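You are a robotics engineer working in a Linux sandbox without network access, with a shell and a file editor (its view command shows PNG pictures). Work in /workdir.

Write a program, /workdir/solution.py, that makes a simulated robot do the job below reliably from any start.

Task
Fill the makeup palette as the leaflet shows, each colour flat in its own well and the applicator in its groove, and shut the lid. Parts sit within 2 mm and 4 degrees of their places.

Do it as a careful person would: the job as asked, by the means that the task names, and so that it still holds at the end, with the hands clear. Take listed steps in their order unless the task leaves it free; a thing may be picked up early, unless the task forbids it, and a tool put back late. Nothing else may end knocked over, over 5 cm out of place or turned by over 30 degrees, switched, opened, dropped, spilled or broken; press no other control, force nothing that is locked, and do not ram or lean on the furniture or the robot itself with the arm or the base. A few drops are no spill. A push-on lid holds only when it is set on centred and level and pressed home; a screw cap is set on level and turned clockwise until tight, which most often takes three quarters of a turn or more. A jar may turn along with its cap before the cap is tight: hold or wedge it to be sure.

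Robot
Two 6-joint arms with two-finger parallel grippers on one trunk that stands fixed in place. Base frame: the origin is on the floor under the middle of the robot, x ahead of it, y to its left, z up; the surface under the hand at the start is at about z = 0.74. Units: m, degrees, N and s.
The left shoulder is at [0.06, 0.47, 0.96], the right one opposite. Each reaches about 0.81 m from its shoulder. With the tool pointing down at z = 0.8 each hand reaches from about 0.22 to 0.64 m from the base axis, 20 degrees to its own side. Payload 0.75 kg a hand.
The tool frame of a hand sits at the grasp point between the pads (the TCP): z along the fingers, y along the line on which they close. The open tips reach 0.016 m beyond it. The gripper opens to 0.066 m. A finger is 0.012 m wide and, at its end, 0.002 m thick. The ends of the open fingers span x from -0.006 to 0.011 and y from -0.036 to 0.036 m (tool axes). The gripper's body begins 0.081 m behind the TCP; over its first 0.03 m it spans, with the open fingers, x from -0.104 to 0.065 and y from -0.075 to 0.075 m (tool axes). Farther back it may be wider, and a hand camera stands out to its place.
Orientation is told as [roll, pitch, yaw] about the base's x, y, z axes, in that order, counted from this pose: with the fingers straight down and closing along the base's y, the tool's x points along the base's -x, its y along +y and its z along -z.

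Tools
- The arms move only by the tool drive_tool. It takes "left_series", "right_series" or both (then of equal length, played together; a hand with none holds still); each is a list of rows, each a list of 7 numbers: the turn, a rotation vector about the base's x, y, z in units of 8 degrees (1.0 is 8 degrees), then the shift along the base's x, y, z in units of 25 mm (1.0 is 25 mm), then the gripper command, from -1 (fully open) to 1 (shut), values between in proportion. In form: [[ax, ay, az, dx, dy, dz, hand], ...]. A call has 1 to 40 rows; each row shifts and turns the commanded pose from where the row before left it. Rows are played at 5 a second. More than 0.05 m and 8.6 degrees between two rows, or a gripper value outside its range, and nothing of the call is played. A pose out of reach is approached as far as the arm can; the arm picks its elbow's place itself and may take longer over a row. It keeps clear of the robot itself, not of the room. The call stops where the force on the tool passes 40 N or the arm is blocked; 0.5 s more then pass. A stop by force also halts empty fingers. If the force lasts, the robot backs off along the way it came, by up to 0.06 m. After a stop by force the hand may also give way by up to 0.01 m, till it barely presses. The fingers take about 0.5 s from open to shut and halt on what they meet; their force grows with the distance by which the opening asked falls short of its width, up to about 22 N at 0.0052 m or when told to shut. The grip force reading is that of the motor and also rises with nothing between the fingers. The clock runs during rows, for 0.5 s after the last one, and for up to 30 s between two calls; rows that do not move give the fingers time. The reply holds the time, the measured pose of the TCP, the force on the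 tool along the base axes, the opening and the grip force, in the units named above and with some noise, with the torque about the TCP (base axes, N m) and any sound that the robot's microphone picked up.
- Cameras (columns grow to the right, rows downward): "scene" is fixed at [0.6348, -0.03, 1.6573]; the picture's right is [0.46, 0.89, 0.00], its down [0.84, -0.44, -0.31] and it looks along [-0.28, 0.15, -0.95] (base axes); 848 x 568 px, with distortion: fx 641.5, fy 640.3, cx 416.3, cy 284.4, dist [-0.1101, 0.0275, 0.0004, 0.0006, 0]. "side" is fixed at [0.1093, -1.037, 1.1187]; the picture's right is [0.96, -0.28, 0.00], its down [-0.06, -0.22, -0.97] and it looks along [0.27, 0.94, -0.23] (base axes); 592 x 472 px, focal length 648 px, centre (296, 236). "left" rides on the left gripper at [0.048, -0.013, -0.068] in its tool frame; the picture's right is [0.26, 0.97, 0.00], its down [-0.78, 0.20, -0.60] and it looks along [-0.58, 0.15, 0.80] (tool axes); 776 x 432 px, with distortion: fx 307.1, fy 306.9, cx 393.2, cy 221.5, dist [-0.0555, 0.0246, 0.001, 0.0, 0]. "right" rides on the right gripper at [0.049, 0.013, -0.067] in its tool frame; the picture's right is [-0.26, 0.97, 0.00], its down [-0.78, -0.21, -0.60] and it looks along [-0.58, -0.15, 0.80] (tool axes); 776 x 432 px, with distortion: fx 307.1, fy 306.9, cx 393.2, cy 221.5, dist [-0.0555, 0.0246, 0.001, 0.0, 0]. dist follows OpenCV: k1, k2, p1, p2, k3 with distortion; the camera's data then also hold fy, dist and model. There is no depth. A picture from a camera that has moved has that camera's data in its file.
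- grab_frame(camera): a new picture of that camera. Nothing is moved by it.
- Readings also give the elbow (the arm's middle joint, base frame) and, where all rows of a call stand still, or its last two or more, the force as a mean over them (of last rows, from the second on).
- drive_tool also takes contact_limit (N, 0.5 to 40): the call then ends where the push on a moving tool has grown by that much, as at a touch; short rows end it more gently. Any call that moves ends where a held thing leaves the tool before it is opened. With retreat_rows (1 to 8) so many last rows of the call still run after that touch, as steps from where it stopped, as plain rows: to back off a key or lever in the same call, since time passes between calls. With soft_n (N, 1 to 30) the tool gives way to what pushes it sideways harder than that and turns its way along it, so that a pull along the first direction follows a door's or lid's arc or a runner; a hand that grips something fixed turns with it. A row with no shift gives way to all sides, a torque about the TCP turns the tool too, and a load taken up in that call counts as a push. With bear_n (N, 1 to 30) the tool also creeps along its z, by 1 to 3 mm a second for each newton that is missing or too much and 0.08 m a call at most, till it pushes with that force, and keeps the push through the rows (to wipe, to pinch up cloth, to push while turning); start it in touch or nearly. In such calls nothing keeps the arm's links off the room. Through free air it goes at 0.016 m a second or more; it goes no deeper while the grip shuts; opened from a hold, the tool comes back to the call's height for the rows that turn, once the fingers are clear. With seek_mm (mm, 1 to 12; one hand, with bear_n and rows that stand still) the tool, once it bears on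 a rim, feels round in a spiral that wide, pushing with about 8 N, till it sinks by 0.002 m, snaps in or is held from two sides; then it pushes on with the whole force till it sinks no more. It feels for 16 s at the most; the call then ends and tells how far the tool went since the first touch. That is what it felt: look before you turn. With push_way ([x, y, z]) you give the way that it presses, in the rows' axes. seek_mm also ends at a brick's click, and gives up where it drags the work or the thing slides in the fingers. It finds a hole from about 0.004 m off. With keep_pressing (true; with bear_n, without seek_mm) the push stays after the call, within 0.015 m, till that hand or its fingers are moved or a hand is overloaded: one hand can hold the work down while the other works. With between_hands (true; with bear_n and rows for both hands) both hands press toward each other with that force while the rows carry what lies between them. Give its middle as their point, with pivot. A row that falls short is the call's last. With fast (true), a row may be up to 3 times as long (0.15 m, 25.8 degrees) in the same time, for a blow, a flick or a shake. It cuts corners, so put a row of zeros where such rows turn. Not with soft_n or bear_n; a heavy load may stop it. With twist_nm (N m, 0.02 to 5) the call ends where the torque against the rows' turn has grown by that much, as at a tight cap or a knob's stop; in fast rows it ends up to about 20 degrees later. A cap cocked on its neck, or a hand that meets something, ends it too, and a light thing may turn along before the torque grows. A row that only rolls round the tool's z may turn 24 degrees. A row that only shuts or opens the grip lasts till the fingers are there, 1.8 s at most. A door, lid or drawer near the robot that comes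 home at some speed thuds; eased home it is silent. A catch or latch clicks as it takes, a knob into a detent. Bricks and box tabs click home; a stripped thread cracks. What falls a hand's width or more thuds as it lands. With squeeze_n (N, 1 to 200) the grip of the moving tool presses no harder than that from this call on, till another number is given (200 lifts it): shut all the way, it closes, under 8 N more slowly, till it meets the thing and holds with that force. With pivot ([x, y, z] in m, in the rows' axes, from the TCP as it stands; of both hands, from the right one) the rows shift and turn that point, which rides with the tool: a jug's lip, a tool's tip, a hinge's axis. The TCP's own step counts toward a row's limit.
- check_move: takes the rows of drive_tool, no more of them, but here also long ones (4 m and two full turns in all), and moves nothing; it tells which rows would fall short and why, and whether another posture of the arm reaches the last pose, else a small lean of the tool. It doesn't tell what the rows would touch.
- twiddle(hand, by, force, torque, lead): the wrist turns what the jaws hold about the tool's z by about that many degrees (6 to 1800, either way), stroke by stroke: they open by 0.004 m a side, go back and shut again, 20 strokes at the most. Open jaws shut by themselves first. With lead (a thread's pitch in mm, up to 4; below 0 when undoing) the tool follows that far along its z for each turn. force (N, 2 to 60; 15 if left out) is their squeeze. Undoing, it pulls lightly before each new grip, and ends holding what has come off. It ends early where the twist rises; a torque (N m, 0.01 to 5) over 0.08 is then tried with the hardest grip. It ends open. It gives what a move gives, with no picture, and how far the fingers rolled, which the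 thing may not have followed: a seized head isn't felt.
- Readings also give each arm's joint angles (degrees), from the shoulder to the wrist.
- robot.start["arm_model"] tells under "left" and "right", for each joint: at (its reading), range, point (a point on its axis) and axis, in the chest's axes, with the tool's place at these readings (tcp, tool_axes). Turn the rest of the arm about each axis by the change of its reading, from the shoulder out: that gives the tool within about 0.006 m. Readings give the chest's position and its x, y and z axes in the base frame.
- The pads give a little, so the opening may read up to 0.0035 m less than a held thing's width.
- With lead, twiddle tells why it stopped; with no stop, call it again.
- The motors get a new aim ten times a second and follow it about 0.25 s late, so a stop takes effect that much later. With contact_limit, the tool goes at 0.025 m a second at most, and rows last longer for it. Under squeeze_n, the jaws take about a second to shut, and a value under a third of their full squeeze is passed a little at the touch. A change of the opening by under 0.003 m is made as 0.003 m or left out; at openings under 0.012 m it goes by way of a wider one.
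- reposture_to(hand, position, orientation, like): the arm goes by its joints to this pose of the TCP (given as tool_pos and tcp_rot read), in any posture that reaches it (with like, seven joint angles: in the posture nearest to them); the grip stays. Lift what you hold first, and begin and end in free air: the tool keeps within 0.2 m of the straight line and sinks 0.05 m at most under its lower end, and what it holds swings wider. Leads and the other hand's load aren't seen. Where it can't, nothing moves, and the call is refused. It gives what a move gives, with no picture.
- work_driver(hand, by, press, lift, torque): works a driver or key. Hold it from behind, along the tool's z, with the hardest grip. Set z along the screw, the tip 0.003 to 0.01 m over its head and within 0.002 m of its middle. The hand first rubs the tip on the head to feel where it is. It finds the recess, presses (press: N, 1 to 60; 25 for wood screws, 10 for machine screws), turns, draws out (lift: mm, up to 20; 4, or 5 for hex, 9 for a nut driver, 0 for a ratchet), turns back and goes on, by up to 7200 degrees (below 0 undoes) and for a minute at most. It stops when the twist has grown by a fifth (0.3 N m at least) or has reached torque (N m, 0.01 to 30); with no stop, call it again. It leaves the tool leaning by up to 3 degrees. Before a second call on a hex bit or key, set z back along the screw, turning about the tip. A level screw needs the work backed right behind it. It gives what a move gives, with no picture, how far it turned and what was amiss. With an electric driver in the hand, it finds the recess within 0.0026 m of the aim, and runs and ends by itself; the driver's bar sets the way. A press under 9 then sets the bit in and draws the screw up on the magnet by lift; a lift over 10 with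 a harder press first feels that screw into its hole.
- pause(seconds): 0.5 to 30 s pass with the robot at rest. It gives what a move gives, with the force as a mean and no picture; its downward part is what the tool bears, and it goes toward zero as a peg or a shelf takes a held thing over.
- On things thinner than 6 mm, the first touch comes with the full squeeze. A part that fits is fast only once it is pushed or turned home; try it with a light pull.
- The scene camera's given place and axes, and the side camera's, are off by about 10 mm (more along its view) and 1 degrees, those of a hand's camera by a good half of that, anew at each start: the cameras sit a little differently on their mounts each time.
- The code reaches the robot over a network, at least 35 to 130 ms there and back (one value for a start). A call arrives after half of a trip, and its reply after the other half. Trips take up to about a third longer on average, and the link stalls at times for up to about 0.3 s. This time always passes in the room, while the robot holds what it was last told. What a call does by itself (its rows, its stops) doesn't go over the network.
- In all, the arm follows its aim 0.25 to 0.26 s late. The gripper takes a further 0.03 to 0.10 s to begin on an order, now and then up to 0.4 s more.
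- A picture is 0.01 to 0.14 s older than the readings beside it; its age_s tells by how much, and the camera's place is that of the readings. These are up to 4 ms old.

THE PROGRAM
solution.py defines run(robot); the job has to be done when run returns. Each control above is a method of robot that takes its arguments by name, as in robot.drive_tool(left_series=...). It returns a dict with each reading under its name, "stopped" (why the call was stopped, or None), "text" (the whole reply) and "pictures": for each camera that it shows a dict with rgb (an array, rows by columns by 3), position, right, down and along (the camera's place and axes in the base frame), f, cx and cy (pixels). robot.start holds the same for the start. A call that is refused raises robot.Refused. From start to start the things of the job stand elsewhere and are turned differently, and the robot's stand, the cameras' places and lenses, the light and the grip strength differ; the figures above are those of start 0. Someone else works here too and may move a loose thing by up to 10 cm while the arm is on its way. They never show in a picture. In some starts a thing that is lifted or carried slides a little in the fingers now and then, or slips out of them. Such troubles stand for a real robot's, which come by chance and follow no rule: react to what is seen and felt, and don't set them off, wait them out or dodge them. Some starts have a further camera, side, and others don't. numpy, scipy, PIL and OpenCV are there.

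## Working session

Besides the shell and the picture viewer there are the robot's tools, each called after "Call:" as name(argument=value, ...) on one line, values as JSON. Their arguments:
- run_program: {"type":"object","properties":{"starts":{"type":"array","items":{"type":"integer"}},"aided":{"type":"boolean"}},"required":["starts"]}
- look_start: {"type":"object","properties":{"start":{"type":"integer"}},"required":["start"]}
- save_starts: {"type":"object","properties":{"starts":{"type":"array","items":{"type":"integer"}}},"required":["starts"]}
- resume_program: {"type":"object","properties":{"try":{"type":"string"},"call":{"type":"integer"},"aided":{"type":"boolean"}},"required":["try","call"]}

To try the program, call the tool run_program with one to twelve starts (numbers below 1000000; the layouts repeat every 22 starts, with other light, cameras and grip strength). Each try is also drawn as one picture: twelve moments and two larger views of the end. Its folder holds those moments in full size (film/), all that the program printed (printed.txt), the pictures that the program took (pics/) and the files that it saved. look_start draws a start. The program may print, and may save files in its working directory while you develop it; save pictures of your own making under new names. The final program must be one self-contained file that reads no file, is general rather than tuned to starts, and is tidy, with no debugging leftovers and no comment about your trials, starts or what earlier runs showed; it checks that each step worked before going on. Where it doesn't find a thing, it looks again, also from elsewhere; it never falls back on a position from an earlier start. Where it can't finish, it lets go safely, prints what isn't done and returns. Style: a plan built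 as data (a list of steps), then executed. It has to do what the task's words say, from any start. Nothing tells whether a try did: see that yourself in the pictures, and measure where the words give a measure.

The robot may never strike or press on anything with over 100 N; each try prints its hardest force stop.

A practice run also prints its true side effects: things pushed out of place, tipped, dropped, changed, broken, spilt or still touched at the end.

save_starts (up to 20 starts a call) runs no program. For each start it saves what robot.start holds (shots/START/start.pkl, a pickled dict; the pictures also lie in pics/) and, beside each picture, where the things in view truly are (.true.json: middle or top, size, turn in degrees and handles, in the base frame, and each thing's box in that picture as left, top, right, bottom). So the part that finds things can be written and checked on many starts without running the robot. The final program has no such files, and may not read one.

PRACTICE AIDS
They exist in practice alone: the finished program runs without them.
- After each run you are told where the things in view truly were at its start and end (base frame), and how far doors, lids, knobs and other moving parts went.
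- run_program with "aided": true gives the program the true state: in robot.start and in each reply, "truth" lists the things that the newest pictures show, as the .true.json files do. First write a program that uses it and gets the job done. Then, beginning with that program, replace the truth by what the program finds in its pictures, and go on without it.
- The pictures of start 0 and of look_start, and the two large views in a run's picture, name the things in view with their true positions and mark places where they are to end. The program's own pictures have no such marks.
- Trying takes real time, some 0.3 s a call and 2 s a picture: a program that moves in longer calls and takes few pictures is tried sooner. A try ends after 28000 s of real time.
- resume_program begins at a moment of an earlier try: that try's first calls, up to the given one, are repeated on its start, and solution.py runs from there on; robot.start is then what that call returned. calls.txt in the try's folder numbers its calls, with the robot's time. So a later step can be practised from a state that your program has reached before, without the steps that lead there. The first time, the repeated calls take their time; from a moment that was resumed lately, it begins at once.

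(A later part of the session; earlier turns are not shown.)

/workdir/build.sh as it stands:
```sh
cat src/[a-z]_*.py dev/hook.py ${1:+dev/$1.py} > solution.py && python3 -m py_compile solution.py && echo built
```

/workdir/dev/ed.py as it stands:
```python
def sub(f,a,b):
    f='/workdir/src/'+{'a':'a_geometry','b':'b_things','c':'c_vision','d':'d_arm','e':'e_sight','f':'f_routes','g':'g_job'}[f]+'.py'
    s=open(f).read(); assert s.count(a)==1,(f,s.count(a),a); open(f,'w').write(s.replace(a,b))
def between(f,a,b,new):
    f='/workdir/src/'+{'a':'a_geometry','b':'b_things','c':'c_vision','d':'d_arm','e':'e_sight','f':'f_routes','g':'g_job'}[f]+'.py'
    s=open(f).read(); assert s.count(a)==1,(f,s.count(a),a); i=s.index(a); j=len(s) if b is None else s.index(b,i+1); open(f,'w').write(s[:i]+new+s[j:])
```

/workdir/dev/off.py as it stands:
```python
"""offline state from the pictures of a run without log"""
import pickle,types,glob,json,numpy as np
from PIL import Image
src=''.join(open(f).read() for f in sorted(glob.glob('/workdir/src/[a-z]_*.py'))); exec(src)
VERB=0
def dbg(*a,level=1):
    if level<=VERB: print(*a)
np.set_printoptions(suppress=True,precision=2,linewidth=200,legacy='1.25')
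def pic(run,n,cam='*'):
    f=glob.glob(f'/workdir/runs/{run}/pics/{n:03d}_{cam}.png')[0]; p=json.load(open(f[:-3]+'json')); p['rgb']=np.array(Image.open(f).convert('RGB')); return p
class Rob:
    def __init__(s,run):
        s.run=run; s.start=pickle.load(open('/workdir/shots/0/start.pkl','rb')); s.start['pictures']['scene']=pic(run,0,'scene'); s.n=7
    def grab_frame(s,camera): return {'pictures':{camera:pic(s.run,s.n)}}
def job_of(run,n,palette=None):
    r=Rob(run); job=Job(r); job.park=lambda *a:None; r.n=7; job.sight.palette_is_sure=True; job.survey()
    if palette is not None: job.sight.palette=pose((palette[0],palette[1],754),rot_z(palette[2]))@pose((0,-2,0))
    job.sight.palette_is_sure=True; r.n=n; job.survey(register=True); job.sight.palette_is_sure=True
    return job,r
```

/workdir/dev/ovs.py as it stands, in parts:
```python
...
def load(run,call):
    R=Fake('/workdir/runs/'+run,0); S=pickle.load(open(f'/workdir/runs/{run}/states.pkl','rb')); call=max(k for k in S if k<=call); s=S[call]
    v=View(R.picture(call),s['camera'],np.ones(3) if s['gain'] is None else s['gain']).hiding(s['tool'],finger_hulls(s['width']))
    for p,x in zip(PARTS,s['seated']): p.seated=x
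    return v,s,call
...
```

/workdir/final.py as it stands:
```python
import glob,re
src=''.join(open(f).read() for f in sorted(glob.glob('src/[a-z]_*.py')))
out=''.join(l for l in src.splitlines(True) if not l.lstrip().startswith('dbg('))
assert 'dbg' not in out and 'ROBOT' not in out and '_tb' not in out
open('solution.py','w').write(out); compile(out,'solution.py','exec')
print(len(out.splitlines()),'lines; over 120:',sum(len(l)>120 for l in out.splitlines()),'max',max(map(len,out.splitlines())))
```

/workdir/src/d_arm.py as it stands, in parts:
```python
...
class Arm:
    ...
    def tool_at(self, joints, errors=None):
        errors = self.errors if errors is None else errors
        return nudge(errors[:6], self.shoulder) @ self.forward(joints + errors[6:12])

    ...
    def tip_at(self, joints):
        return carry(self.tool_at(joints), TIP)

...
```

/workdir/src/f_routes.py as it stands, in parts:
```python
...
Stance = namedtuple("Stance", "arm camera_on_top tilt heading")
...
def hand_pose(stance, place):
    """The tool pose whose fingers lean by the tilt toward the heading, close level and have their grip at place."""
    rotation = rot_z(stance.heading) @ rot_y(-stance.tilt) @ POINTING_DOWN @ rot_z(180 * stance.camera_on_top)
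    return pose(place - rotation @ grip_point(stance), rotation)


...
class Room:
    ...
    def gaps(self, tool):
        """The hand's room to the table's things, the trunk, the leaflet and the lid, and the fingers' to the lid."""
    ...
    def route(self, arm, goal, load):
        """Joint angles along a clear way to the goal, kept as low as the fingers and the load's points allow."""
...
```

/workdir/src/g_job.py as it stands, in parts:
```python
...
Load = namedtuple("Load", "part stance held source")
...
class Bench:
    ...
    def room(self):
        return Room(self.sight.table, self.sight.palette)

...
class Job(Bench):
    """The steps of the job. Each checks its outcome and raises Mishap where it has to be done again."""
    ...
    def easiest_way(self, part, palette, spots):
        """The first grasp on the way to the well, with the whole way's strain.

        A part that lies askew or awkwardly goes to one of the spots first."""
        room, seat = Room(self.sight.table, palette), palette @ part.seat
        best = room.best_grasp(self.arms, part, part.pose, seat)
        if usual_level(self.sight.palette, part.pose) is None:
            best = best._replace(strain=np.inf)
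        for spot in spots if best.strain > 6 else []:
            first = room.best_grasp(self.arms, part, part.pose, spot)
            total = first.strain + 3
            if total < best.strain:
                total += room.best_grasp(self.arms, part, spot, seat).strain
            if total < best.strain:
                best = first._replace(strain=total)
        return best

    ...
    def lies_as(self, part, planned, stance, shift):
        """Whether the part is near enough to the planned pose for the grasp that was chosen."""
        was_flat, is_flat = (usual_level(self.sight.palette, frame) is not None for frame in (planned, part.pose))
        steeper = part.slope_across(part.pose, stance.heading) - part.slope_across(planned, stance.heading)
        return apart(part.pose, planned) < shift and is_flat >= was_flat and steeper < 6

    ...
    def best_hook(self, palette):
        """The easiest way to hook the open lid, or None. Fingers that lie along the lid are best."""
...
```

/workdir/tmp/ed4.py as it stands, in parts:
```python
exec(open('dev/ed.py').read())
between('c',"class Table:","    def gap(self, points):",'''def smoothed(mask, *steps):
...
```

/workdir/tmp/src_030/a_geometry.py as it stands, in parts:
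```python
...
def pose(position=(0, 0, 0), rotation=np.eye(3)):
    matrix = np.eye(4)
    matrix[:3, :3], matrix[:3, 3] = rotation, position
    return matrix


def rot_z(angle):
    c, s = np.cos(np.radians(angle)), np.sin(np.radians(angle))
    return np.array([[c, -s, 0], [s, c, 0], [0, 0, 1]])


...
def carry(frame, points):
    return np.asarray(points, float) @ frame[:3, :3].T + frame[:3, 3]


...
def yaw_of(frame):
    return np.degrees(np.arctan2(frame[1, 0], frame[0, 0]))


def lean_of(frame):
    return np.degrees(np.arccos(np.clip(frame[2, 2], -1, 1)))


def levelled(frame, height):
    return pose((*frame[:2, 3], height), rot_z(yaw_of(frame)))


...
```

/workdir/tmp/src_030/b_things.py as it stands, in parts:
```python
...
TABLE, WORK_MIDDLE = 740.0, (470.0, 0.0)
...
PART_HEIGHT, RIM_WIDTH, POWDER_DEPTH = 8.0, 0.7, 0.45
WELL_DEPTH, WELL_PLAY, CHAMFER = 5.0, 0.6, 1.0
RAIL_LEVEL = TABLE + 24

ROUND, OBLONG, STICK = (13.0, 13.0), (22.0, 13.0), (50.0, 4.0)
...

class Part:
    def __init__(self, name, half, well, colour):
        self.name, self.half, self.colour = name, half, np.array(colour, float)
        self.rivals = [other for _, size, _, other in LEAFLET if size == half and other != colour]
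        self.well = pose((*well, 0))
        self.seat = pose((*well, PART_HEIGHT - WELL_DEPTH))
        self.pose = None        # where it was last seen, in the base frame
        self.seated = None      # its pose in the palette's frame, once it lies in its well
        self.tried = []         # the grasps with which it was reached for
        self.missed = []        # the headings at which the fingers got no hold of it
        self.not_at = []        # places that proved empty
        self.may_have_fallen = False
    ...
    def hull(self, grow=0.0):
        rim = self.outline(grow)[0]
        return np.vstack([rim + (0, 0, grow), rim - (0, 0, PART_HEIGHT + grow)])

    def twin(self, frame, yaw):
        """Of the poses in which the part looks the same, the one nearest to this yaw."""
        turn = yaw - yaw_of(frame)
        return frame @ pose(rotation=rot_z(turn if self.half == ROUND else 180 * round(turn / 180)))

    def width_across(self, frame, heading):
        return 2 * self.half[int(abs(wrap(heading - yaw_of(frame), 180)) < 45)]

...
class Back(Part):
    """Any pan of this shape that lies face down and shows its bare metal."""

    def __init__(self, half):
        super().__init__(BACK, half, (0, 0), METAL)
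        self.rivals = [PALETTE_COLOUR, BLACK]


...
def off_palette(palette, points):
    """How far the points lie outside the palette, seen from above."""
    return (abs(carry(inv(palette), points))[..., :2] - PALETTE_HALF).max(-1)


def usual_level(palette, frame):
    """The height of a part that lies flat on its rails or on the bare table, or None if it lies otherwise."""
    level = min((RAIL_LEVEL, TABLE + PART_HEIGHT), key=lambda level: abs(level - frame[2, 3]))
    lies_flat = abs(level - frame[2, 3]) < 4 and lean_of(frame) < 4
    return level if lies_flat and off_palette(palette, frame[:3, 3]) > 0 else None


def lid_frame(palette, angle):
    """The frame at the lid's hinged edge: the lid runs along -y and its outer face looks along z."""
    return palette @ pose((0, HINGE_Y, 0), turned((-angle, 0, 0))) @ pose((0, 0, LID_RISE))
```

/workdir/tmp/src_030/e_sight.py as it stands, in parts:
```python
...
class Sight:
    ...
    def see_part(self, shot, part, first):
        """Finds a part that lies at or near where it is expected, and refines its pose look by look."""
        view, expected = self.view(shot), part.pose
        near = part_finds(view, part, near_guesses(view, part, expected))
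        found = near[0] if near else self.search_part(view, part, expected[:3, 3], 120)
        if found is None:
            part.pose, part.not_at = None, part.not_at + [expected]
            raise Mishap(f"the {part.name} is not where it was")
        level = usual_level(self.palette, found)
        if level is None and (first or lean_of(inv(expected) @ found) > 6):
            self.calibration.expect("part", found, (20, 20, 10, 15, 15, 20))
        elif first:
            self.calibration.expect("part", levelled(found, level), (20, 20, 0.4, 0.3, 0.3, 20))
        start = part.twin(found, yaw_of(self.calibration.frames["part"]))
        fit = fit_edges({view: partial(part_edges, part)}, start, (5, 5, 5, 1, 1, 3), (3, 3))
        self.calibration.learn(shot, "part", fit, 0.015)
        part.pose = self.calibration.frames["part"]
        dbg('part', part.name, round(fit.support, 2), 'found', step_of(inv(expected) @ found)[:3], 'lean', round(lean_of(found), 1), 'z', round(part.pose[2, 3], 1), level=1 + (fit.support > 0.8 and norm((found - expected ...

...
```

```bash
cd /workdir && python3 - <<'E'
import glob,re,numpy as np,os,collections
D=collections.defaultdict(list)
for run in sorted(glob.glob('runs/02[3-7]_*')+glob.glob('runs/030_*')):
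    if not os.path.exists(run+'/debug.txt'): continue
    for l in open(run+'/debug.txt'):
        m=re.match(r'\s*\[(\d+)\] part (.*?) ([\d.]+) found \[(.*?)\] lean ([\d.]+) .*z ([\d.]+)$',l.strip())
        if m and m[2]!='overturned pan':
            z=float(m[6]); dz=float(m[4].split()[2]); D[m[2]].append((z,dz,float(m[5])))
            if (not(abs(z-764)<1 or abs(z-748)<1) or float(m[5])>4): print(run[5:],re.sub(r'residual.*\]','',l.strip())[:110])
for k,v in D.items():
    v=np.array(v); s=v[(abs(v[:,0]-764)<1)&(abs(v[:,1])<8)]; print(k,len(v),np.percentile(s[:,1],[0,1,50,99,100]).round(1))
E
```

```text
023_start10 [142] part yellow 1.0 found [-0.26 -0.59 -1.14] lean 0.0  z 762.9
023_start10 [144] part yellow 1.0 found [-0.05 -0.17 -0.43] lean 0.0  z 762.5
023_start10 [241] part yellow 1.0 found [-0.47  0.45  0.1 ] lean 8.9  z 759.4
023_start10 [243] part yellow 1.0 found [-0.11 -0.08  0.23] lean 9.1  z 759.7
023_start10 [578] part red 1.0 found [-1.3  -1.11 -2.41] lean 0.0  z 761.6
023_start10 [580] part red 1.0 found [0.35 0.32 0.13] lean 0.1  z 761.6
023_start10 [694] part purple 1.0 found [-0.38 -0.77 -1.4 ] lean 0.0  z 762.5
023_start10 [696] part purple 1.0 found [-0.21 -0.18 -0.14] lean 0.0  z 762.4
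023_start10 [804] part blue 1.0 found [-1.46 -1.03 -0.92] lean 0.0  z 763.0
023_start10 [806] part blue 1.0 found [-0.09  0.01 -0.14] lean 0.1  z 762.9
023_start10 [922] part green 1.0 found [-1.46 -0.73 -7.35] lean 0.0  z 756.6
023_start10 [927] part green 1.0 found [ 0.24  0.43 -0.02] lean 0.3  z 756.5
023_start10 [929] part green 0.97 found [-0.17 -0.    1.33] lean 0.0  z 757.5
023_start10 [973] part green 1.0 found [ 1.31 -0.99  1.66] lean 20.4  z 759.2
023_start10 [975] part green 1.0 found [0.16 0.2  0.42] lean 20.5  z 759.5
023_start10 [1092] part brown 1.0 found [-2.33  4.19  3.61] lean 21.1  z 751.1
023_start10 [1094] part brown 1.0 found [0.04 0.15 0.47] lean 21.9  z 751.5
023_start10 [1228] part black 1.0 found [ -2.46   0.59 -11.54] lean 10.3  z 752.5
023_start10 [1235] part black 1.0 found [-0.25 -1.17 -0.4 ] lean 22.0  z 752.6
023_start10 [1237] part black 0.97 found [ 0.16 -0.45 -0.2 ] lean 22.4  z 752.5
023_start10 [1257] part black 1.0 found [ -2.    -0.11 -14.81] lean 16.5  z 750.4
023_start10 [1264] part black 1.0 found [0.11 0.29 0.17] lean 17.1  z 750.9
023_start10 [1266] part black 1.0 found [0.37 0.13 0.95] lean 21.5  z 751.6
023_start10 [1341] part highlighter 0.97 found [-0.51  0.03 -0.31] lean 5.4  z 764.0
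023_start10 [1640] part applicator 0.83 found [ -4.89  -2.49 -10.52] lean 0.0  z 753.4
023_start10 [1670] part applicator 0.87 found [-3.1   1.35 -5.63] lean 12.2  z 742.5
023_start10 [1678] part applicator 0.87 found [ 2.23  0.23 -0.17] lean 12.2  z 742.2
023_start10 [1680] part applicator 0.94 found [-3.17  0.27  0.08] lean 12.3  z 743.8
023_start11 [460] part red 1.0 found [ 1.5   1.5  -7.95] lean 0.0  z 755.9
023_start11 [465] part red 1.0 found [-0.24  0.   -0.14] lean 0.1  z 755.9
023_start11 [467] part red 1.0 found [ 0.19 -0.    0.23] lean 0.2  z 756.0
023_start11 [505] part red 1.0 found [ 0.07 -1.22  0.91] lean 0.2  z 757.1
023_start11 [507] part red 1.0 found [ 0.18  0.   -0.15] lean 0.1  z 757.1
023_start11 [1218] part brown 1.0 found [-0.22  1.78 -8.4 ] lean 0.0  z 755.6
023_start11 [1223] part brown 1.0 found [ 0.2  -0.19  0.33] lean 0.0  z 756.0
023_start11 [1225] part brown 1.0 found [0.1  0.28 0.05] lean 0.1  z 756.0
023_start11 [1257] part brown 1.0 found [-4.29  0.02 -0.28] lean 0.2  z 755.7
023_start11 [1259] part brown 1.0 found [0.08 0.33 0.57] lean 0.1  z 756.0
023_start11 [1373] part black 1.0 found [-4.95 -1.09  3.87] lean 24.3  z 759.6
023_start11 [1375] part black 1.0 found [-0.1   0.14  0.67] lean 25.0  z 760.1
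023_start11 [1396] part black 1.0 found [ 1.11  1.69 -8.58] lean 0.0  z 755.4
023_start11 [1401] part black 1.0 found [ 0.29 -0.07  0.34] lean 0.1  z 755.8
023_start11 [1403] part black 1.0 found [-0.13  0.03  0.28] lean 0.2  z 756.0
023_start11 [1437] part black 1.0 found [ 2.51 -0.56  0.43] lean 0.2  z 756.5
023_start11 [1439] part black 1.0 found [-0.27 -0.14  0.2 ] lean 0.3  z 756.6
023_start11 [1565] part highlighter 1.0 found [ -3.79  -1.79 -10.87] lean 16.0  z 753.1
023_start11 [1570] part highlighter 0.98 found [0.8  0.34 1.53] lean 16.0  z 754.3
023_start11 [1572] part highlighter 0.89 found [ 0.18  0.13 -0.9 ] lean 15.6  z 753.6
023_start11 [1677] part blusher 1.0 found [-1.07 -1.   -2.07] lean 0.0  z 761.9
023_start11 [1679] part blusher 1.0 found [-0.11 -0.17 -0.03] lean 0.2  z 761.8
023_start11 [1760] part blusher 1.0 found [-0.61  0.13 -0.91] lean 12.2  z 759.5
023_start11 [1762] part blusher 1.0 found [-0.11 -0.07  0.07] lean 13.4  z 759.7
023_start11 [1888] part bronzer 1.0 found [1.06 0.33 0.09] lean 1.4  z 762.6
023_start11 [1890] part bronzer 1.0 found [-0.09  0.09 -0.14] lean 1.3  z 762.6
023_start19 [415] part orange 1.0 found [-0.1   0.47 -1.89] lean 0.0  z 762.1
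023_start19 [417] part orange 1.0 found [-0.01 -0.06 -0.03] lean 0.0  z 762.1
023_start19 [760] part purple 1.0 found [-0.46  0.09  0.14] lean 17.2  z 760.4
023_start19 [762] part purple 1.0 found [ 0.02 -0.11  0.2 ] lean 17.2  z 760.5
023_start19 [851] part purple 1.0 found [0.2  0.04 0.09] lean 7.5  z 758.7
023_start19 [853] part purple 1.0 found [ 0.12 -0.21  0.33] lean 7.5  z 758.9
023_start19 [962] part blue 1.0 found [ 0.66  1.08 -3.75] lean 15.5  z 760.4
023_start19 [969] part blue 1.0 found [-0.63 -0.56  0.17] lean 15.5  z 760.4
023_start19 [971] part blue 1.0 found [ 0.4   0.03 -0.17] lean 15.7  z 760.4
023_start19 [1140] part brown 1.0 found [ 0.   -0.15 -2.67] lean 0.0  z 761.4
023_start19 [1142] part brown 1.0 found [ 0.12 -0.1   0.72] lean 0.6  z 762.0
023_start19 [1393] part black 1.0 found [-0.19 -0.04 -3.29] lean 0.0  z 760.7
023_start19 [1395] part black 1.0 found [ 0.35 -0.02  0.26] lean 0.3  z 760.8
023_start19 [1520] part highlighter 0.98 found [ 0.02 -0.59 -2.39] lean 0.0  z 761.6
023_start19 [1522] part highlighter 0.92 found [ 0.22  0.02 -0.14] lean 0.2  z 761.5
023_start19 [1715] part blusher 1.0 found [ 0.43 -0.48 -4.15] lean 0.1  z 759.7
023_start19 [1722] part blusher 1.0 found [-0.57 -0.2  -0.08] lean 10.5  z 759.6
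023_start19 [1724] part blusher 0.95 found [-0.1  -0.02 -0.32] lean 10.4  z 759.3
023_start19 [1814] part blusher 1.0 found [ 0.76 -0.2   0.03] lean 10.8  z 759.5
023_start19 [1816] part blusher 1.0 found [-0.07  0.12 -0.35] lean 10.8  z 759.3
023_start19 [1921] part bronzer 1.0 found [ 0.12 -0.75 -1.56] lean 0.1  z 762.6
023_start19 [1923] part bronzer 1.0 found [ 0.25 -0.18 -0.14] lean 0.8  z 762.5
024_start23 [124] part yellow 1.0 found [-0.21 -0.53 -0.82] lean 11.0  z 758.3
024_start23 [126] part yellow 1.0 found [0.4  0.4  0.93] lean 11.2  z 758.9
024_start23 [209] part yellow 1.0 found [-0.2  -0.48 -0.99] lean 12.0  z 758.2
024_start23 [211] part yellow 1.0 found [0.23 0.28 1.03] lean 12.1  z 758.8
024_start23 [292] part yellow 1.0 found [-0.28 -0.44 -0.99] lean 11.1  z 758.2
024_start23 [294] part yellow 1.0 found [0.33 0.35 0.92] lean 11.3  z 758.8
024_start23 [473] part orange 1.0 found [-0.06 -0.14 -0.36] lean 14.3  z 759.2
024_start23 [475] part orange 1.0 found [0.33 0.11 0.5 ] lean 14.3  z 759.5
024_start23 [809] part brown 1.0 found [ 0.04  0.08 -0.74] lean 17.7  z 759.1
024_start23 [811] part brown 1.0 found [0.02 0.44 0.87] lean 17.3  z 759.6
024_start23 [901] part brown 1.0 found [ 0.18 -0.13 -0.41] lean 6.1  z 757.6
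024_start23 [903] part brown 1.0 found [ 0.27 -0.05  0.62] lean 6.1  z 758.0
024_start23 [1206] part applicator 0.83 found [ 0.17 -0.3  -0.5 ] lean 2.4  z 759.1
024_start23 [1208] part applicator 0.94 found [-0.04  0.22  0.55] lean 3.1  z 759.5
024_start23 [1298] part applicator 0.84 found [ 0.03 -0.38 -0.26] lean 2.0  z 759.0
024_start23 [1300] part applicator 0.96 found [0.17 0.16 0.02] lean 2.7  z 759.0
024_start25 [328] part blue 1.0 found [ 0.16  0.34 -0.15] lean 17.0  z 760.9
024_start25 [330] part blue 1.0 found [-0.05  0.25  0.38] lean 17.6  z 761.3
024_start25 [729] part applicator 0.81 found [ 0.29 -0.01 -0.3 ] lean 2.8  z 759.1
024_start25 [731] part applicator 0.96 found [-0.14 -0.09  0.16] lean 2.8  z 759.3
024_start35 [189] part red 1.0 found [ 2.55  2.66 -8.16] lean 0.0  z 755.8
024_start35 [194] part red 1.0 found [ 0.05  0.17 -0.05] lean 0.0  z 755.7
024_start35 [196] part red 1.0 found [-0.01  0.1   0.42] lean 0.0  z 756.0
024_start35 [238] part red 1.0 found [-0.59 -0.88  0.18] lean 0.1  z 756.2
024_start35 [240] part red 1.0 found [-0.3   0.45  0.07] lean 0.1  z 756.3
024_start35 [455] part green 1.0 found [ 0.04 -0.34  0.45] lean 7.7  z 759.0
024_start35 [457] part green 1.0 found [ 0.05 -0.06  0.39] lean 7.7  z 759.2
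024_start41 [264] part purple 1.0 found [-0.16 -0.17 -0.11] lean 9.4  z 758.8
024_start41 [266] part purple 1.0 found [ 0.27 -0.19  0.3 ] lean 9.4  z 759.1
024_start41 [499] part brown 1.0 found [-0.13  0.26 -1.33] lean 12.8  z 758.5
024_start41 [501] part brown 1.0 found [-0.01 -0.1   0.77] lean 12.8  z 759.1
024_start42 [147] part yellow 1.0 found [ 0.09 -0.12  0.13] lean 7.7  z 758.9
024_start42 [149] part yellow 1.0 found [-0.08  0.04 -0.01] lean 7.7  z 758.9
024_start42 [534] part green 1.0 found [0.75 0.57 0.52] lean 10.0  z 759.8
024_start42 [536] part green 1.0 found [0.02 0.04 0.16] lean 10.0  z 759.9
025_start50 [85] part white 1.0 found [-1.7   0.54 -3.24] lean 18.1  z 755.3
025_start50 [87] part white 1.0 found [ 0.04 -0.3   0.71] lean 18.0  z 755.9
025_start55 [644] part applicator 0.78 found [-0.25  0.11  0.46] lean 2.2  z 759.4
025_start55 [681] part applicator 0.77 found [ 0.48 -0.02  0.01] lean 2.6  z 758.6
025_start55 [683] part applicator 0.93 found [0.06 0.16 0.28] lean 2.9  z 758.8
025_start59 [576] part blusher 1.0 found [-0.39 -0.09  0.93] lean 7.8  z 761.1
025_start59 [578] part blusher 1.0 found [ 0.1   0.25 -1.05] lean 8.6  z 760.6
025_start60 [93] part white 0.98 found [-1.23  0.26 -2.79] lean 20.4  z 756.2
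025_start60 [95] part white 0.98 found [ 0.3  -0.2   0.54] lean 20.1  z 756.8
025_start60 [494] part green 1.0 found [ 0.57  0.42 -0.5 ] lean 10.5  z 759.3
025_start60 [496] part green 1.0 found [ 0.11 -0.41 -0.23] lean 10.5  z 759.0
025_start60 [662] part black 1.0 found [ 0.15  0.52 -1.14] lean 8.1  z 758.4
025_start60 [664] part black 1.0 found [0.14 0.02 0.49] lean 8.1  z 758.7
025_start61 [316] part purple 1.0 found [-0.4  -0.24  0.27] lean 9.3  z 759.4
025_start61 [318] part purple 1.0 found [ 0.18 -0.27  0.18] lean 9.4  z 759.5
025_start61 [661] part bronzer 1.0 found [ -0.96   1.63 -10.12] lean 13.7  z 753.7
025_start61 [666] part bronzer 1.0 found [-0.53  0.35 -0.5 ] lean 13.7  z 753.4
025_start61 [668] part bronzer 1.0 found [ 0.14 -0.08  0.02] lean 14.1  z 753.4
025_start63 [256] part purple 1.0 found [ 0.18  0.1  -0.16] lean 6.5  z 758.6
025_start63 [258] part purple 1.0 found [-0.04 -0.07 -0.08] lean 6.6  z 758.5
025_start63 [426] part green 1.0 found [0.2  0.32 0.52] lean 8.9  z 759.5
025_start63 [428] part green 1.0 found [-0.02  0.18 -0.07] lean 8.9  z 759.4
025_start65 [38] part white 1.0 found [-0.18  0.72 -0.47] lean 20.2  z 763.6
025_start65 [633] part applicator 0.8 found [-0.32 -0.38 -0.35] lean 1.9  z 758.8
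025_start65 [635] part applicator 0.74 found [-0.85  0.05 -0.49] lean 0.1  z 758.6
030_start114 [918] part black 1.0 found [-10.75  -1.34  -1.18] lean 23.0 z 762.8
030_start114 [925] part black 1.0 found [ 0.09 -0.18 -0.01] lean 30.6 z 762.9
030_start114 [927] part black 1.0 found [0.27 0.05 0.74] lean 30.6 z 763.3
white 92 [-3.6 -3.5 -1.4  0.7  0.8]
yellow 100 [-0.4 -0.3  0.8  2.   2.5]
orange 87 [-0.5 -0.4  0.6  1.3  1.4]
red 82 [-1.4 -1.   0.3  1.4  1.4]
purple 85 [-1.  -1.  -0.2  0.6  0.7]
blue 83 [-0.9 -0.9 -0.   0.8  0.8]
green 84 [-1.2 -0.9  0.2  1.   1.1]
brown 92 [-2.1 -1.9 -0.1  0.7  0.7]
black 94 [-2.1 -1.9 -0.1  1.4  2.4]
highlighter 106 [-1.2 -1.1  0.4  1.2  1.4]
blusher 97 [0.1 0.1 1.  2.3 2.7]
bronzer 78 [0.2 0.3 1.  1.8 2. ]
applicator 97 [-1.7 -1.2 -0.2  0.8  1.6]
```

```bash
cd /workdir && grep -n "usual_level" src/*.py && python3 - <<'E'
exec(open('dev/ed.py').read())
between('b','def usual_level(palette, frame):','def lid_frame','')
sub('b','''class Part:
    def __init__''','''class Part:
    levels, height_slack, lean_slack = (RAIL_LEVEL, TABLE + PART_HEIGHT), 4, 4

    def __init__''')
sub('b','''    def width_across(self''','''    def usual_level(self, palette, frame):
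        """The height at which the part lies flat in one of its usual ways, or None if it lies otherwise."""
        level = min(self.levels, key=lambda level: abs(level - frame[2, 3]))
        lies_flat = abs(level - frame[2, 3]) < self.height_slack and lean_of(frame) < self.lean_slack
        return level if lies_flat and off_palette(palette, frame[:3, 3]) > 0 else None

    def width_across(self''')
sub('b','''    """Any pan of this shape that lies face down and shows its bare metal."""

''','''    """Any pan of this shape that lies face down, on a board or the table. Bare metal shows its pose but vaguely."""

    levels, height_slack, lean_slack = (BOARD + PART_HEIGHT, TABLE + PART_HEIGHT), 5, 15

''')
sub('b','''RAIL_LEVEL = TABLE + 24
''','''BOARD, RAIL_LEVEL = TABLE + 8, TABLE + 24       # the boards between their rails, and the top of a part on a rail
''')
sub('e','''level = usual_level(self.palette, found)''','''level = part.usual_level(self.palette, found)''')
sub('e','''        start = part.twin(found, yaw_of(self.calibration.frames["part"]))''','''        start = part.twin(levelled(found, found[2, 3]) if level else found, yaw_of(self.calibration.frames["part"]))''')
sub('g','''if usual_level(self.sight.palette, part.pose) is None''','''if part.usual_level(self.sight.palette, part.pose) is None''')
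sub('g','''        was_flat, is_flat = (usual_level(self.sight.palette, frame) is not None for frame in (planned, part.pose))''','''        was_flat, is_flat = (bool(part.usual_level(self.sight.palette, frame)) for frame in (planned, part.pose))''')
E
grep -n "usual_level" src/*.py; python3 final.py; python3 dev/unused.py; ls tmp/st_*.pkl | wc -l; nproc
```

```text
src/b_things.py:97:def usual_level(palette, frame):
src/e_sight.py:175:        level = usual_level(self.palette, found)
src/g_job.py:284:        if usual_level(self.sight.palette, part.pose) is None:
src/g_job.py:307:        was_flat, is_flat = (usual_level(self.sight.palette, frame) is not None for frame in (planned, part.pose))
src/b_things.py:62:    def usual_level(self, palette, frame):
src/e_sight.py:175:        level = part.usual_level(self.palette, found)
src/g_job.py:284:        if part.usual_level(self.sight.palette, part.pose) is None:
src/g_job.py:307:        was_flat, is_flat = (bool(part.usual_level(self.sight.palette, frame)) for frame in (planned, part.pose))
1811 lines; over 120: 0 max 120
def run
local finger_edges _eye
2
2
```

```bash
cd /workdir && cat > tmp/r2.py <<'E'
import sys,glob,pickle,json,types,numpy as np
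src=''.join(open(f).read() for f in sorted(glob.glob(sys.argv[1]+'/[a-z]_*.py'))); exec(src)
def dbg(*a,level=1): pass
np.set_printoptions(suppress=True,precision=1,linewidth=200,legacy='1.25')
for n in range(22):
    st=pickle.load(open(f'/workdir/shots/{n}/start.pkl','rb'))
    T={t['name']:t for t in json.load(open(glob.glob(f'/workdir/shots/{n}/pics/*scene*.true.json')[0]))}
    if 'makeup palette' not in T: print(n,'no palette'); continue
    job=Job(types.SimpleNamespace(start=st)); w=T['makeup palette']
    job.sight.palette=pose(np.array(w['centre'][:2]+[.754])*1000,rot_z(w['yaw']))@pose((0,-2,0))
    h=job.best_hook(job.sight.palette)
    print(n,w['centre'],w['yaw'],h and (h.stance.arm.name,h.stance[1:],h[2:]),flush=True)
E
(python3 tmp/r2.py tmp/src_030 > tmp/a.txt &  python3 tmp/r2.py src > tmp/b.txt; wait); diff tmp/a.txt tmp/b.txt && echo same; cat tmp/b.txt
```

```text
same
Traceback (most recent call last):
  File "/workdir/tmp/r2.py", line 7, in <module>
    T={t['name']:t for t in json.load(open(glob.glob(f'/workdir/shots/{n}/pics/*scene*.true.json')[0]))}
       ~^^^^^^^^
TypeError: string indices must be integers, not 'str'
Traceback (most recent call last):
  File "/workdir/tmp/r2.py", line 7, in <module>
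    T={t['name']:t for t in json.load(open(glob.glob(f'/workdir/shots/{n}/pics/*scene*.true.json')[0]))}
       ~^^^^^^^^
TypeError: string indices must be integers, not 'str'
```

```bash
cd /workdir && sed -i "s/\[0\]))}/[0]))['things']}/" tmp/r2.py; (python3 tmp/r2.py tmp/src_030 > tmp/a.txt &  python3 tmp/r2.py src > tmp/b.txt; wait); diff tmp/a.txt tmp/b.txt && echo same; cat tmp/b.txt
```

```text
same
0 [0.458, -0.007, 0.748] -91.0 ('right', (True, 50, 75), (65, 15))
1 [0.512, -0.095, 0.748] -82.0 ('left', (True, 70, 300), (-80, 15))
2 [0.456, 0.009, 0.748] -97.0 ('right', (True, 40, 75), (65, 15))
3 [0.507, -0.055, 0.748] -95.0 ('right', (True, 60, 75), (65, 15))
4 [0.478, -0.127, 0.748] -171.0 ('right', (True, 20, 105), (0, 15))
5 [0.487, -0.051, 0.748] -95.0 ('right', (True, 50, 75), (65, 15))
6 [0.465, -0.099, 0.748] -97.0 ('right', (True, 30, 75), (35, 15))
7 [0.503, -0.092, 0.748] -97.0 ('right', (True, 50, 75), (65, 15))
8 [0.505, 0.041, 0.748] -97.0 ('right', (False, 70, 60), (65, 15))
9 [0.492, -0.046, 0.748] -87.0 ('right', (False, 60, 75), (80, 15))
10 [0.453, -0.036, 0.748] 175.0 ('right', (True, 20, 90), (0, 15))
11 [0.511, -0.005, 0.748] -96.0 ('right', (True, 60, 75), (80, 15))
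12 [0.463, 0.033, 0.748] -89.0 ('left', (True, 50, 285), (-65, 15))
13 [0.492, -0.038, 0.748] -96.0 ('right', (True, 50, 75), (65, 15))
14 [0.513, -0.009, 0.748] -94.0 ('right', (False, 70, 75), (80, 15))
15 [0.536, 0.007, 0.748] 79.0 ('left', (True, 30, 330), (0, 15))
16 [0.449, -0.112, 0.748] -93.0 ('right', (True, 30, 75), (0, 15))
17 [0.439, -0.1, 0.748] -104.0 ('right', (True, 30, 90), (0, 15))
18 [0.446, -0.162, 0.748] -88.0 ('right', (True, 30, 90), (35, 15))
19 [0.499, 0.045, 0.748] -85.0 ('left', (True, 60, 285), (-65, 15))
20 [0.488, -0.111, 0.748] -91.0 ('right', (True, 40, 75), (65, 15))
21 [0.443, -0.038, 0.748] -94.0 ('right', (False, 50, 90), (65, 15))
```

```bash
cd /workdir && cat > tmp/r3.py <<'E'
exec(open('/workdir/dev/off.py').read())
VERB=2
run='/workdir/runs/030_start114'
L=pickle.load(open(run+'/log.pkl','rb')); S=pickle.load(open(run+'/states.pkl','rb'))
r=types.SimpleNamespace(start=L[0][2]); job=Job(r); arm=job.arms[1]
arm.reading=L[1045][2]; st=S[1030]; part=job.parts[9]
job.sight.palette=st['palette']
held=inv(st['tool'])@st['poses'][9]; 
take=Stance(arm,True,34,95); held=inv(hand_pose(take,np.array([0,0,-3.1])))@pose((0,0,0),rot_z(95))
job.load=Load(part,take,held,None)
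for give,spot in (((True,34,180),(310,-80,748)),((True,26,120),(290,-160,748))):
    give=Stance(arm,*give)
    goal=hand_pose(give,np.array(spot)+(0,0,38))
    path=job.room.route(arm,goal,[carry(held,part.hull())])
    G=np.array([job.room.gaps(arm.tool_at(j)) for j in path]); T=np.array([arm.tip_at(j) for j in path])
    print(len(path),G.min(0),T.min(0),T.max(0))
    lid=inv(lid_frame(st['palette'],115))
    print('load to lid',min(norm(np.maximum(abs(carry(lid@arm.tool_at(j)@held,part.hull())+(0,73,0))-(94.8,73,4),0),axis=1).min() for j in path))
E
python3 tmp/r3.py
```

```text
route -0.66 110.0 110.0 1.0 0.0
52 [63.98 70.08   inf 29.93 47.86] [ 245.7  -345.58  788.4 ] [468.47 -80.   896.  ]
load to lid 40.144665452830786
route -0.22 0.0 110.0 1.0 0.0
42 [57.62 18.82   inf 16.89 65.27] [ 221.19 -345.58  787.88] [ 467.7  -156.65  789.33]
load to lid 56.32704318753942
```

```bash
cd /workdir && cat dev/flip.py | head -30; grep -v "^  " runs/030_start114/debug.txt | awk -F'[][]' '{n=$2+0} n>=290&&n<=356' | cut -c1-190
```

```text
# dev only: turns some pans face down first, to exercise the recovery
_make_plan=make_plan; TRIES=4
def _flip(job,part):
    if part.name in _flipped: return
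    _flipped.add(part.name); find=job.find; job.find=lambda p:p.pose
    try: job.turn_over(part)
    finally: job.find=find; part.pose=None; part.tried=[]
    job.park(*job.arms); job.robot.grab_frame(camera='scene'); dbg('truth',part)
_flipped=set()
def make_plan(job):
    plan=_make_plan(job)[:4]; k=int(abs(job.robot.start['left_tool_pos'][0])*1e4)%3
    for i in (0,(1,8,3)[k],9,(10,11,10)[k]):
        p=job.parts[i]
        if i not in (0,9): plan.append(Step('flip '+p.name,partial(_flip,job,p),False))
        plan.append(Step('put '+p.name,partial(job.fill,p),False))
    return plan
[297] again [0.84 2.6  2.55] [1.84 2.69 3.51]
[308] again [2.44 1.95 2.96] [3.04 1.85 2.92]
[320] grip [ 0.8   0.9  -0.17] now [ 1.74 -0.7  -1.92] width 24.6
[322] TEXT ["right joints allow a turn about the tool's z of: [290.0, -60.0]", 'stopped in row 13 (right hand): the held thing left the tool; the commanded pose is now the measured one']
[322] MISHAP Mishap('the right arm was stopped: stopped in row 13 (right hand): the held thing left the tool; the commanded pose is now the measured one')
[327] scene palette 1.0 [-0.14 -0.22 -0.31  0.16 -0.02  0.18]
[327] blue None
[349] scene palette 1.0 [-0.12 -0.23 -0.3   0.17 -0.01  0.17]
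[349] grasp overturned pan left [  1.  40. 260.] [ 0. 47. 90.] 19.7 [310. 240. 757.]
[353] part overturned pan 0.95 found [ 1.65  2.44 -6.21] lean 0.0 z 757.9
[353] grasp overturned pan left [  1.  40. 260.] [ 0. 47. 80.] 19.6 [330. 160. 757.]
```

```bash
cd /workdir && cat > dev/bk.py <<'E'

# dev only: resumes after blue has fallen
_make_plan=make_plan
def make_plan(job):
    for p in job.parts[:5]: p.seated=p.seat
    job.parts[5].may_have_fallen=True
    plan=_make_plan(job)
    return plan[:4]+[s for s in plan if s.name.endswith(('blue','highlighter'))]
E
sh build.sh bk
```

```text
built
```

Call:
resume_program(try="030_start114", call=326, aided=false)

```text
start 114: the program ran to its end; ended at 547 s after 0 calls; force stops 0; side effects: none; picture: runs/031_start114/film.png
truly, at the start (base frame, m): makeup palette middle [0.478, -0.127, 0.748], turned -171.0 degrees; white eyeshadow pan middle [0.465, 0.01, 0.76], turned -90.0 degrees; yellow eyeshadow pan middle [0.41, 0.01, 0.76], turned -90.0 degrees; orange eyeshadow pan middle [0.52, 0.065, 0.76], turned -90.0 degrees; red eyeshadow pan middle [0.41, 0.12, 0.76], turned -90.0 degrees; purple eyeshadow pan middle [0.52, 0.01, 0.76], turned -90.0 degrees; blue eyeshadow pan middle [0.465, 0.12, 0.76], turned -90.0 degrees; green eyeshadow pan middle [0.41, 0.065, 0.76], turned -90.0 degrees; brown eyeshadow pan middle [0.52, 0.12, 0.76], turned -90.0 degrees; black eyeshadow pan middle [0.465, 0.065, 0.76], turned -90.0 degrees; highlighter pan middle [0.464, -0.307, 0.76], turned -85.0 degrees; blusher pan middle [0.409, -0.31, 0.76], turned -85.0 degrees; bronzer pan middle [0.519, -0.305, 0.76], turned -85.0 degrees; applicator middle [0.467, -0.372, 0.76], turned 2.0 degrees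; palette lid middle [0.494, -0.232, 0.82], turned to 113.5 degrees (shut 0.0, open 115.0); blusher board middle [0.465, -0.332, 0.748], turned -88.0 degrees
truly, at the end (base frame, m): makeup palette middle [0.481, -0.126, 0.748], turned -171.0 degrees; white eyeshadow pan middle [0.555, -0.156, 0.753], turned -141.0 degrees; yellow eyeshadow pan middle [0.519, -0.162, 0.753], turned -150.0 degrees; orange eyeshadow pan middle [0.483, -0.167, 0.753], turned -176.0 degrees; red eyeshadow pan middle [0.549, -0.12, 0.753], turned -131.0 degrees; purple eyeshadow pan middle [0.514, -0.126, 0.753], turned -111.0 degrees; blue eyeshadow pan middle [0.491, 0.06, 0.752], turned -71.0 degrees; green eyeshadow pan middle [0.41, 0.065, 0.76], turned -90.0 degrees; brown eyeshadow pan middle [0.52, 0.12, 0.76], turned -90.0 degrees; black eyeshadow pan middle [0.464, 0.065, 0.76], turned -90.0 degrees; highlighter pan middle [0.464, -0.307, 0.76], turned -85.0 degrees; blusher pan middle [0.409, -0.31, 0.76], turned -85.0 degrees; bronzer pan middle [0.519, -0.305, 0.76], turned -85.0 degrees; applicator middle [0.467, -0.372, 0.76], turned 2.0 degrees; blusher board middle [0.465, -0.332, 0.748], turned -88.0 degrees; palette lid middle [0.498, -0.232, 0.819], turned to 115.0 degrees (shut 0.0, open 115.0)
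truly, parts that move: palette lid turns from 0 (shut) to 115 (open) degrees: 113.5 at the start, 113.5 to 115 on the way, 115 at the end
calls 1 cpu 0.6
```

```bash
cd /workdir && cat runs/031_start114/debug.txt | tail -30; cat runs/031_start114/printed.txt | tail; python3 - <<'E'
import pickle
L=pickle.load(open('/workdir/runs/031_start114/log.pkl','rb')); print(L[0][2].keys(), L[0][2]['pictures'].keys())
E
```

```text
[0] Traceback (most recent call last):
  File "solution.py", line 1884, in run
    try: _run(r)
         ~~~~^^^
  File "solution.py", line 1838, in run
    job = Job(robot)
  File "solution.py", line 1220, in __init__
    self.arms += [Arm(robot, name, self.arms) for name in ("left", "right")]
                  ~~~^^^^^^^^^^^^^^^^^^^^^^^^
  File "solution.py", line 605, in __init__
    self.stated_mount = inv(self.read_pose()) @ stated_pose(robot.start["pictures"][name])
                                                            ~~~~~~~~~~~~~~~~~~~~~~~^^^^^^
KeyError: 'left'
calls 1 cpu 0.6
dict_keys(['stopped', 'text', 'time_s', 'left_tool_pos', 'left_tcp_rot', 'left_ft_force', 'left_moment', 'left_width', 'left_grip_force', 'left_joint angles', 'left_elbow', 'right_tool_pos', 'right_tcp_rot', 'right_ft_force', 'right_moment', 'right_width', 'right_grip_force', 'right_joint angles', 'right_elbow', "right joints allow a turn about the tool's z of", 'chest position', 'chest axes', 'pictures', 'arm_model']) dict_keys([])
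```

```bash
cd /workdir && cat >> dev/bk.py <<'E'
_run2=run
def run(robot):
    for c in ('scene','left','right'):
        robot.start['pictures'][c]=robot.grab_frame(camera=c)['pictures'][c]
    _run2(robot)
E
sh build.sh bk
```

```text
built
```

Call:
resume_program(try="030_start114", call=326, aided=false)

```text
start 114: the program ran to its end; ended at 1242 s after 350 calls; force stops 0; side effects: none; picture: runs/032_start114/film.png
truly, at the start (base frame, m): makeup palette middle [0.478, -0.127, 0.748], turned -171.0 degrees; white eyeshadow pan middle [0.465, 0.01, 0.76], turned -90.0 degrees; yellow eyeshadow pan middle [0.41, 0.01, 0.76], turned -90.0 degrees; orange eyeshadow pan middle [0.52, 0.065, 0.76], turned -90.0 degrees; red eyeshadow pan middle [0.41, 0.12, 0.76], turned -90.0 degrees; purple eyeshadow pan middle [0.52, 0.01, 0.76], turned -90.0 degrees; blue eyeshadow pan middle [0.465, 0.12, 0.76], turned -90.0 degrees; green eyeshadow pan middle [0.41, 0.065, 0.76], turned -90.0 degrees; brown eyeshadow pan middle [0.52, 0.12, 0.76], turned -90.0 degrees; black eyeshadow pan middle [0.465, 0.065, 0.76], turned -90.0 degrees; highlighter pan middle [0.464, -0.307, 0.76], turned -85.0 degrees; blusher pan middle [0.409, -0.31, 0.76], turned -85.0 degrees; bronzer pan middle [0.519, -0.305, 0.76], turned -85.0 degrees; applicator middle [0.467, -0.372, 0.76], turned 2.0 degrees; palette lid middle [0.494, -0.232, 0.82], turned to 113.5 degrees (shut 0.0, open 115.0); blusher board middle [0.465, -0.332, 0.748], turned -88.0 degrees
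truly, at the end (base frame, m): makeup palette middle [0.483, -0.124, 0.748], turned -171.0 degrees; white eyeshadow pan middle [0.557, -0.155, 0.753], turned -141.0 degrees; yellow eyeshadow pan middle [0.521, -0.16, 0.753], turned -150.0 degrees; orange eyeshadow pan middle [0.485, -0.166, 0.753], turned -176.0 degrees; red eyeshadow pan middle [0.551, -0.119, 0.753], turned -131.0 degrees; purple eyeshadow pan middle [0.516, -0.125, 0.753], turned -111.0 degrees; blue eyeshadow pan middle [0.479, -0.13, 0.753], turned -167.0 degrees; green eyeshadow pan middle [0.403, 0.065, 0.76], turned -90.0 degrees; brown eyeshadow pan middle [0.513, 0.119, 0.76], turned -90.0 degrees; black eyeshadow pan middle [0.443, 0.058, 0.757], turned -90.0 degrees; highlighter pan middle [0.432, -0.175, 0.753], turned 10.0 degrees; blusher pan middle [0.409, -0.31, 0.76], turned -85.0 degrees; bronzer pan middle [0.519, -0.305, 0.76], turned -85.0 degrees; applicator middle [0.467, -0.372, 0.76], turned 2.0 degrees; blusher board middle [0.465, -0.332, 0.748], turned -88.0 degrees; palette lid middle [0.5, -0.23, 0.819], turned to 115.0 degrees (shut 0.0, open 115.0)
truly, parts that move: palette lid turns from 0 (shut) to 115 (open) degrees: 113.5 at the start, 113.5 to 115 on the way, 115 at the end
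put in the blue: the fingers don't get round the overturned pan
put in the blue: the blue lay face down
Not done: the green is not in its place; the brown is not in its place; the black is not in its place; the blusher is not in its place; the bronzer is not in its place; the applicator is not in its place; the lid is not shut
calls 348 cpu 26.4
```

```bash
cd /workdir && grep -v "^  " runs/032_start114/debug.txt | cut -c1-170 | tail -42; python3 final.py; cp solution.py tmp/final_033.py; rm -rf tmp/src_033; cp -r src tmp/src_033
```

```text
[14] palette 0.99 447 [ 0.03  3.1  -0.15  0.04 -0.05 -0.82]
[16] palette 0.99 425 [ 1.47 -1.65  0.09  0.04 -0.01  0.34]
[25] mount [0.96, 0.96, 0.96, 0.96, 0.96, 0.96] [ 8.48 -7.02 -6.29 -0.61 -0.01 -0.  ]
[32] scene palette 1.0 [-11.59 -16.28   0.09  -0.07  -0.2    0.37]
[32] blue None
[33] scene palette 1.0 [-0.01  0.    0.05 -0.01 -0.13 -0.01]
[33] blue None
[54] scene palette 1.0 [ 0.    0.    0.03 -0.02 -0.13  0.  ]
[54] grasp overturned pan left [  1.  40. 260.] [ 0. 47. 80.] 19.7 [330. 160. 757.]
[58] part overturned pan 0.92 found [ 1.07  1.64 -5.73] lean 0.0 z 756.1
[72] again [-1.65 -0.34 -4.33] [-1.55 -0.34 -4.63]
[84] again [-1.92  0.32 -4.6 ] [-2.01  0.42 -4.81]
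[99] again [-1.07  1.66 -4.44] [-2.36  2.64 -6.05]
[100] MISHAP Mishap("the fingers don't get round the overturned pan")
[109] lie blue 0.17 13 [-0.21  0.94 -1.11 -3.03  0.17 -0.01] highest -0.4
[111] scene palette 1.0 [-0.19  0.26 -0.03 -0.1   0.01 -0.03]
[111] blue None
[132] scene palette 1.0 [-0.18  0.25 -0.03 -0.1   0.01 -0.02]
[132] grasp overturned pan left [ 1. 40. -0.] [  0.  47. 180.] 20.3 [330. 160. 757.]
[155] again [-1.56 -1.47  1.99] [-1.16 -2.61  2.52]
[170] grip [-0.72 -1.97  0.88] now [-0.8  -1.64  0.75] width 24.4
[186] set down [-0.25 -0.68 -0.38]
[194] MISHAP Mishap('the blue lay face down')
[202] lie blue 0.21 16 [-0.57  1.04 -1.64 -4.32 -2.3   0.  ] highest -0.5
[204] scene palette 1.0 [-0.61  0.25  0.11 -0.06 -0.   -0.  ]
[204] grasp blue right [ 1. 34. 50.] [ 1. 34. -1.] 1.4 [ 471.22 -135.54  756.88]
[208] part blue 1.0 found [ -3.36   1.83 -13.55] lean 0.0 z 748.1
[224] grip [ 0.07 -0.81 -0.26] now [0.57 0.83 1.14] width 24.6
[239] pressed: free 2.7 at [ 0.49  0.63 -2.65]
[241] at release: [ 1.85  1.59 -2.11]
[245] palette 0.97 342 [-2.09 -1.03  0.15 -0.01 -0.05 -0.01]
[247] lie blue 1.0 76 [ 0.39 -0.26 -0.05 -0.4   0.85 -0.01] highest 0.2
[249] scene palette 1.0 [-0.    0.1   0.24  0.17  0.1   0.07]
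[249] grasp highlighter right [ 1. 34. 95.] [  1.  34. 180.] 4.1 [ 290. -160.  748.]
[265] again [ 0.28 -0.8  -0.48] [-0.97 -1.48 -2.38]
[277] grip [ 0.27 -1.17 -0.39] now [-0.23 -1.24 -1.17] width 24.6
[301] set down [1.36 2.71 1.44]
[303] grasp highlighter right [  1.  26. 270.] [  1.  26. -81.] 0.5 [ 425.83 -178.24  756.83]
[321] grip [0.25 0.1  0.15] now [ 1.19  1.27 -0.43] width 42.8
[338] pressed: free 4.2 at [ 0.46  0.4  -3.91]
[340] at release: [ 0.39  0.83 -3.56]
[346] lie highlighter 1.0 132 [-0.26  0.03  0.68  0.04  0.46  0.99] highest 0.9
1811 lines; over 120: 0 max 120
```

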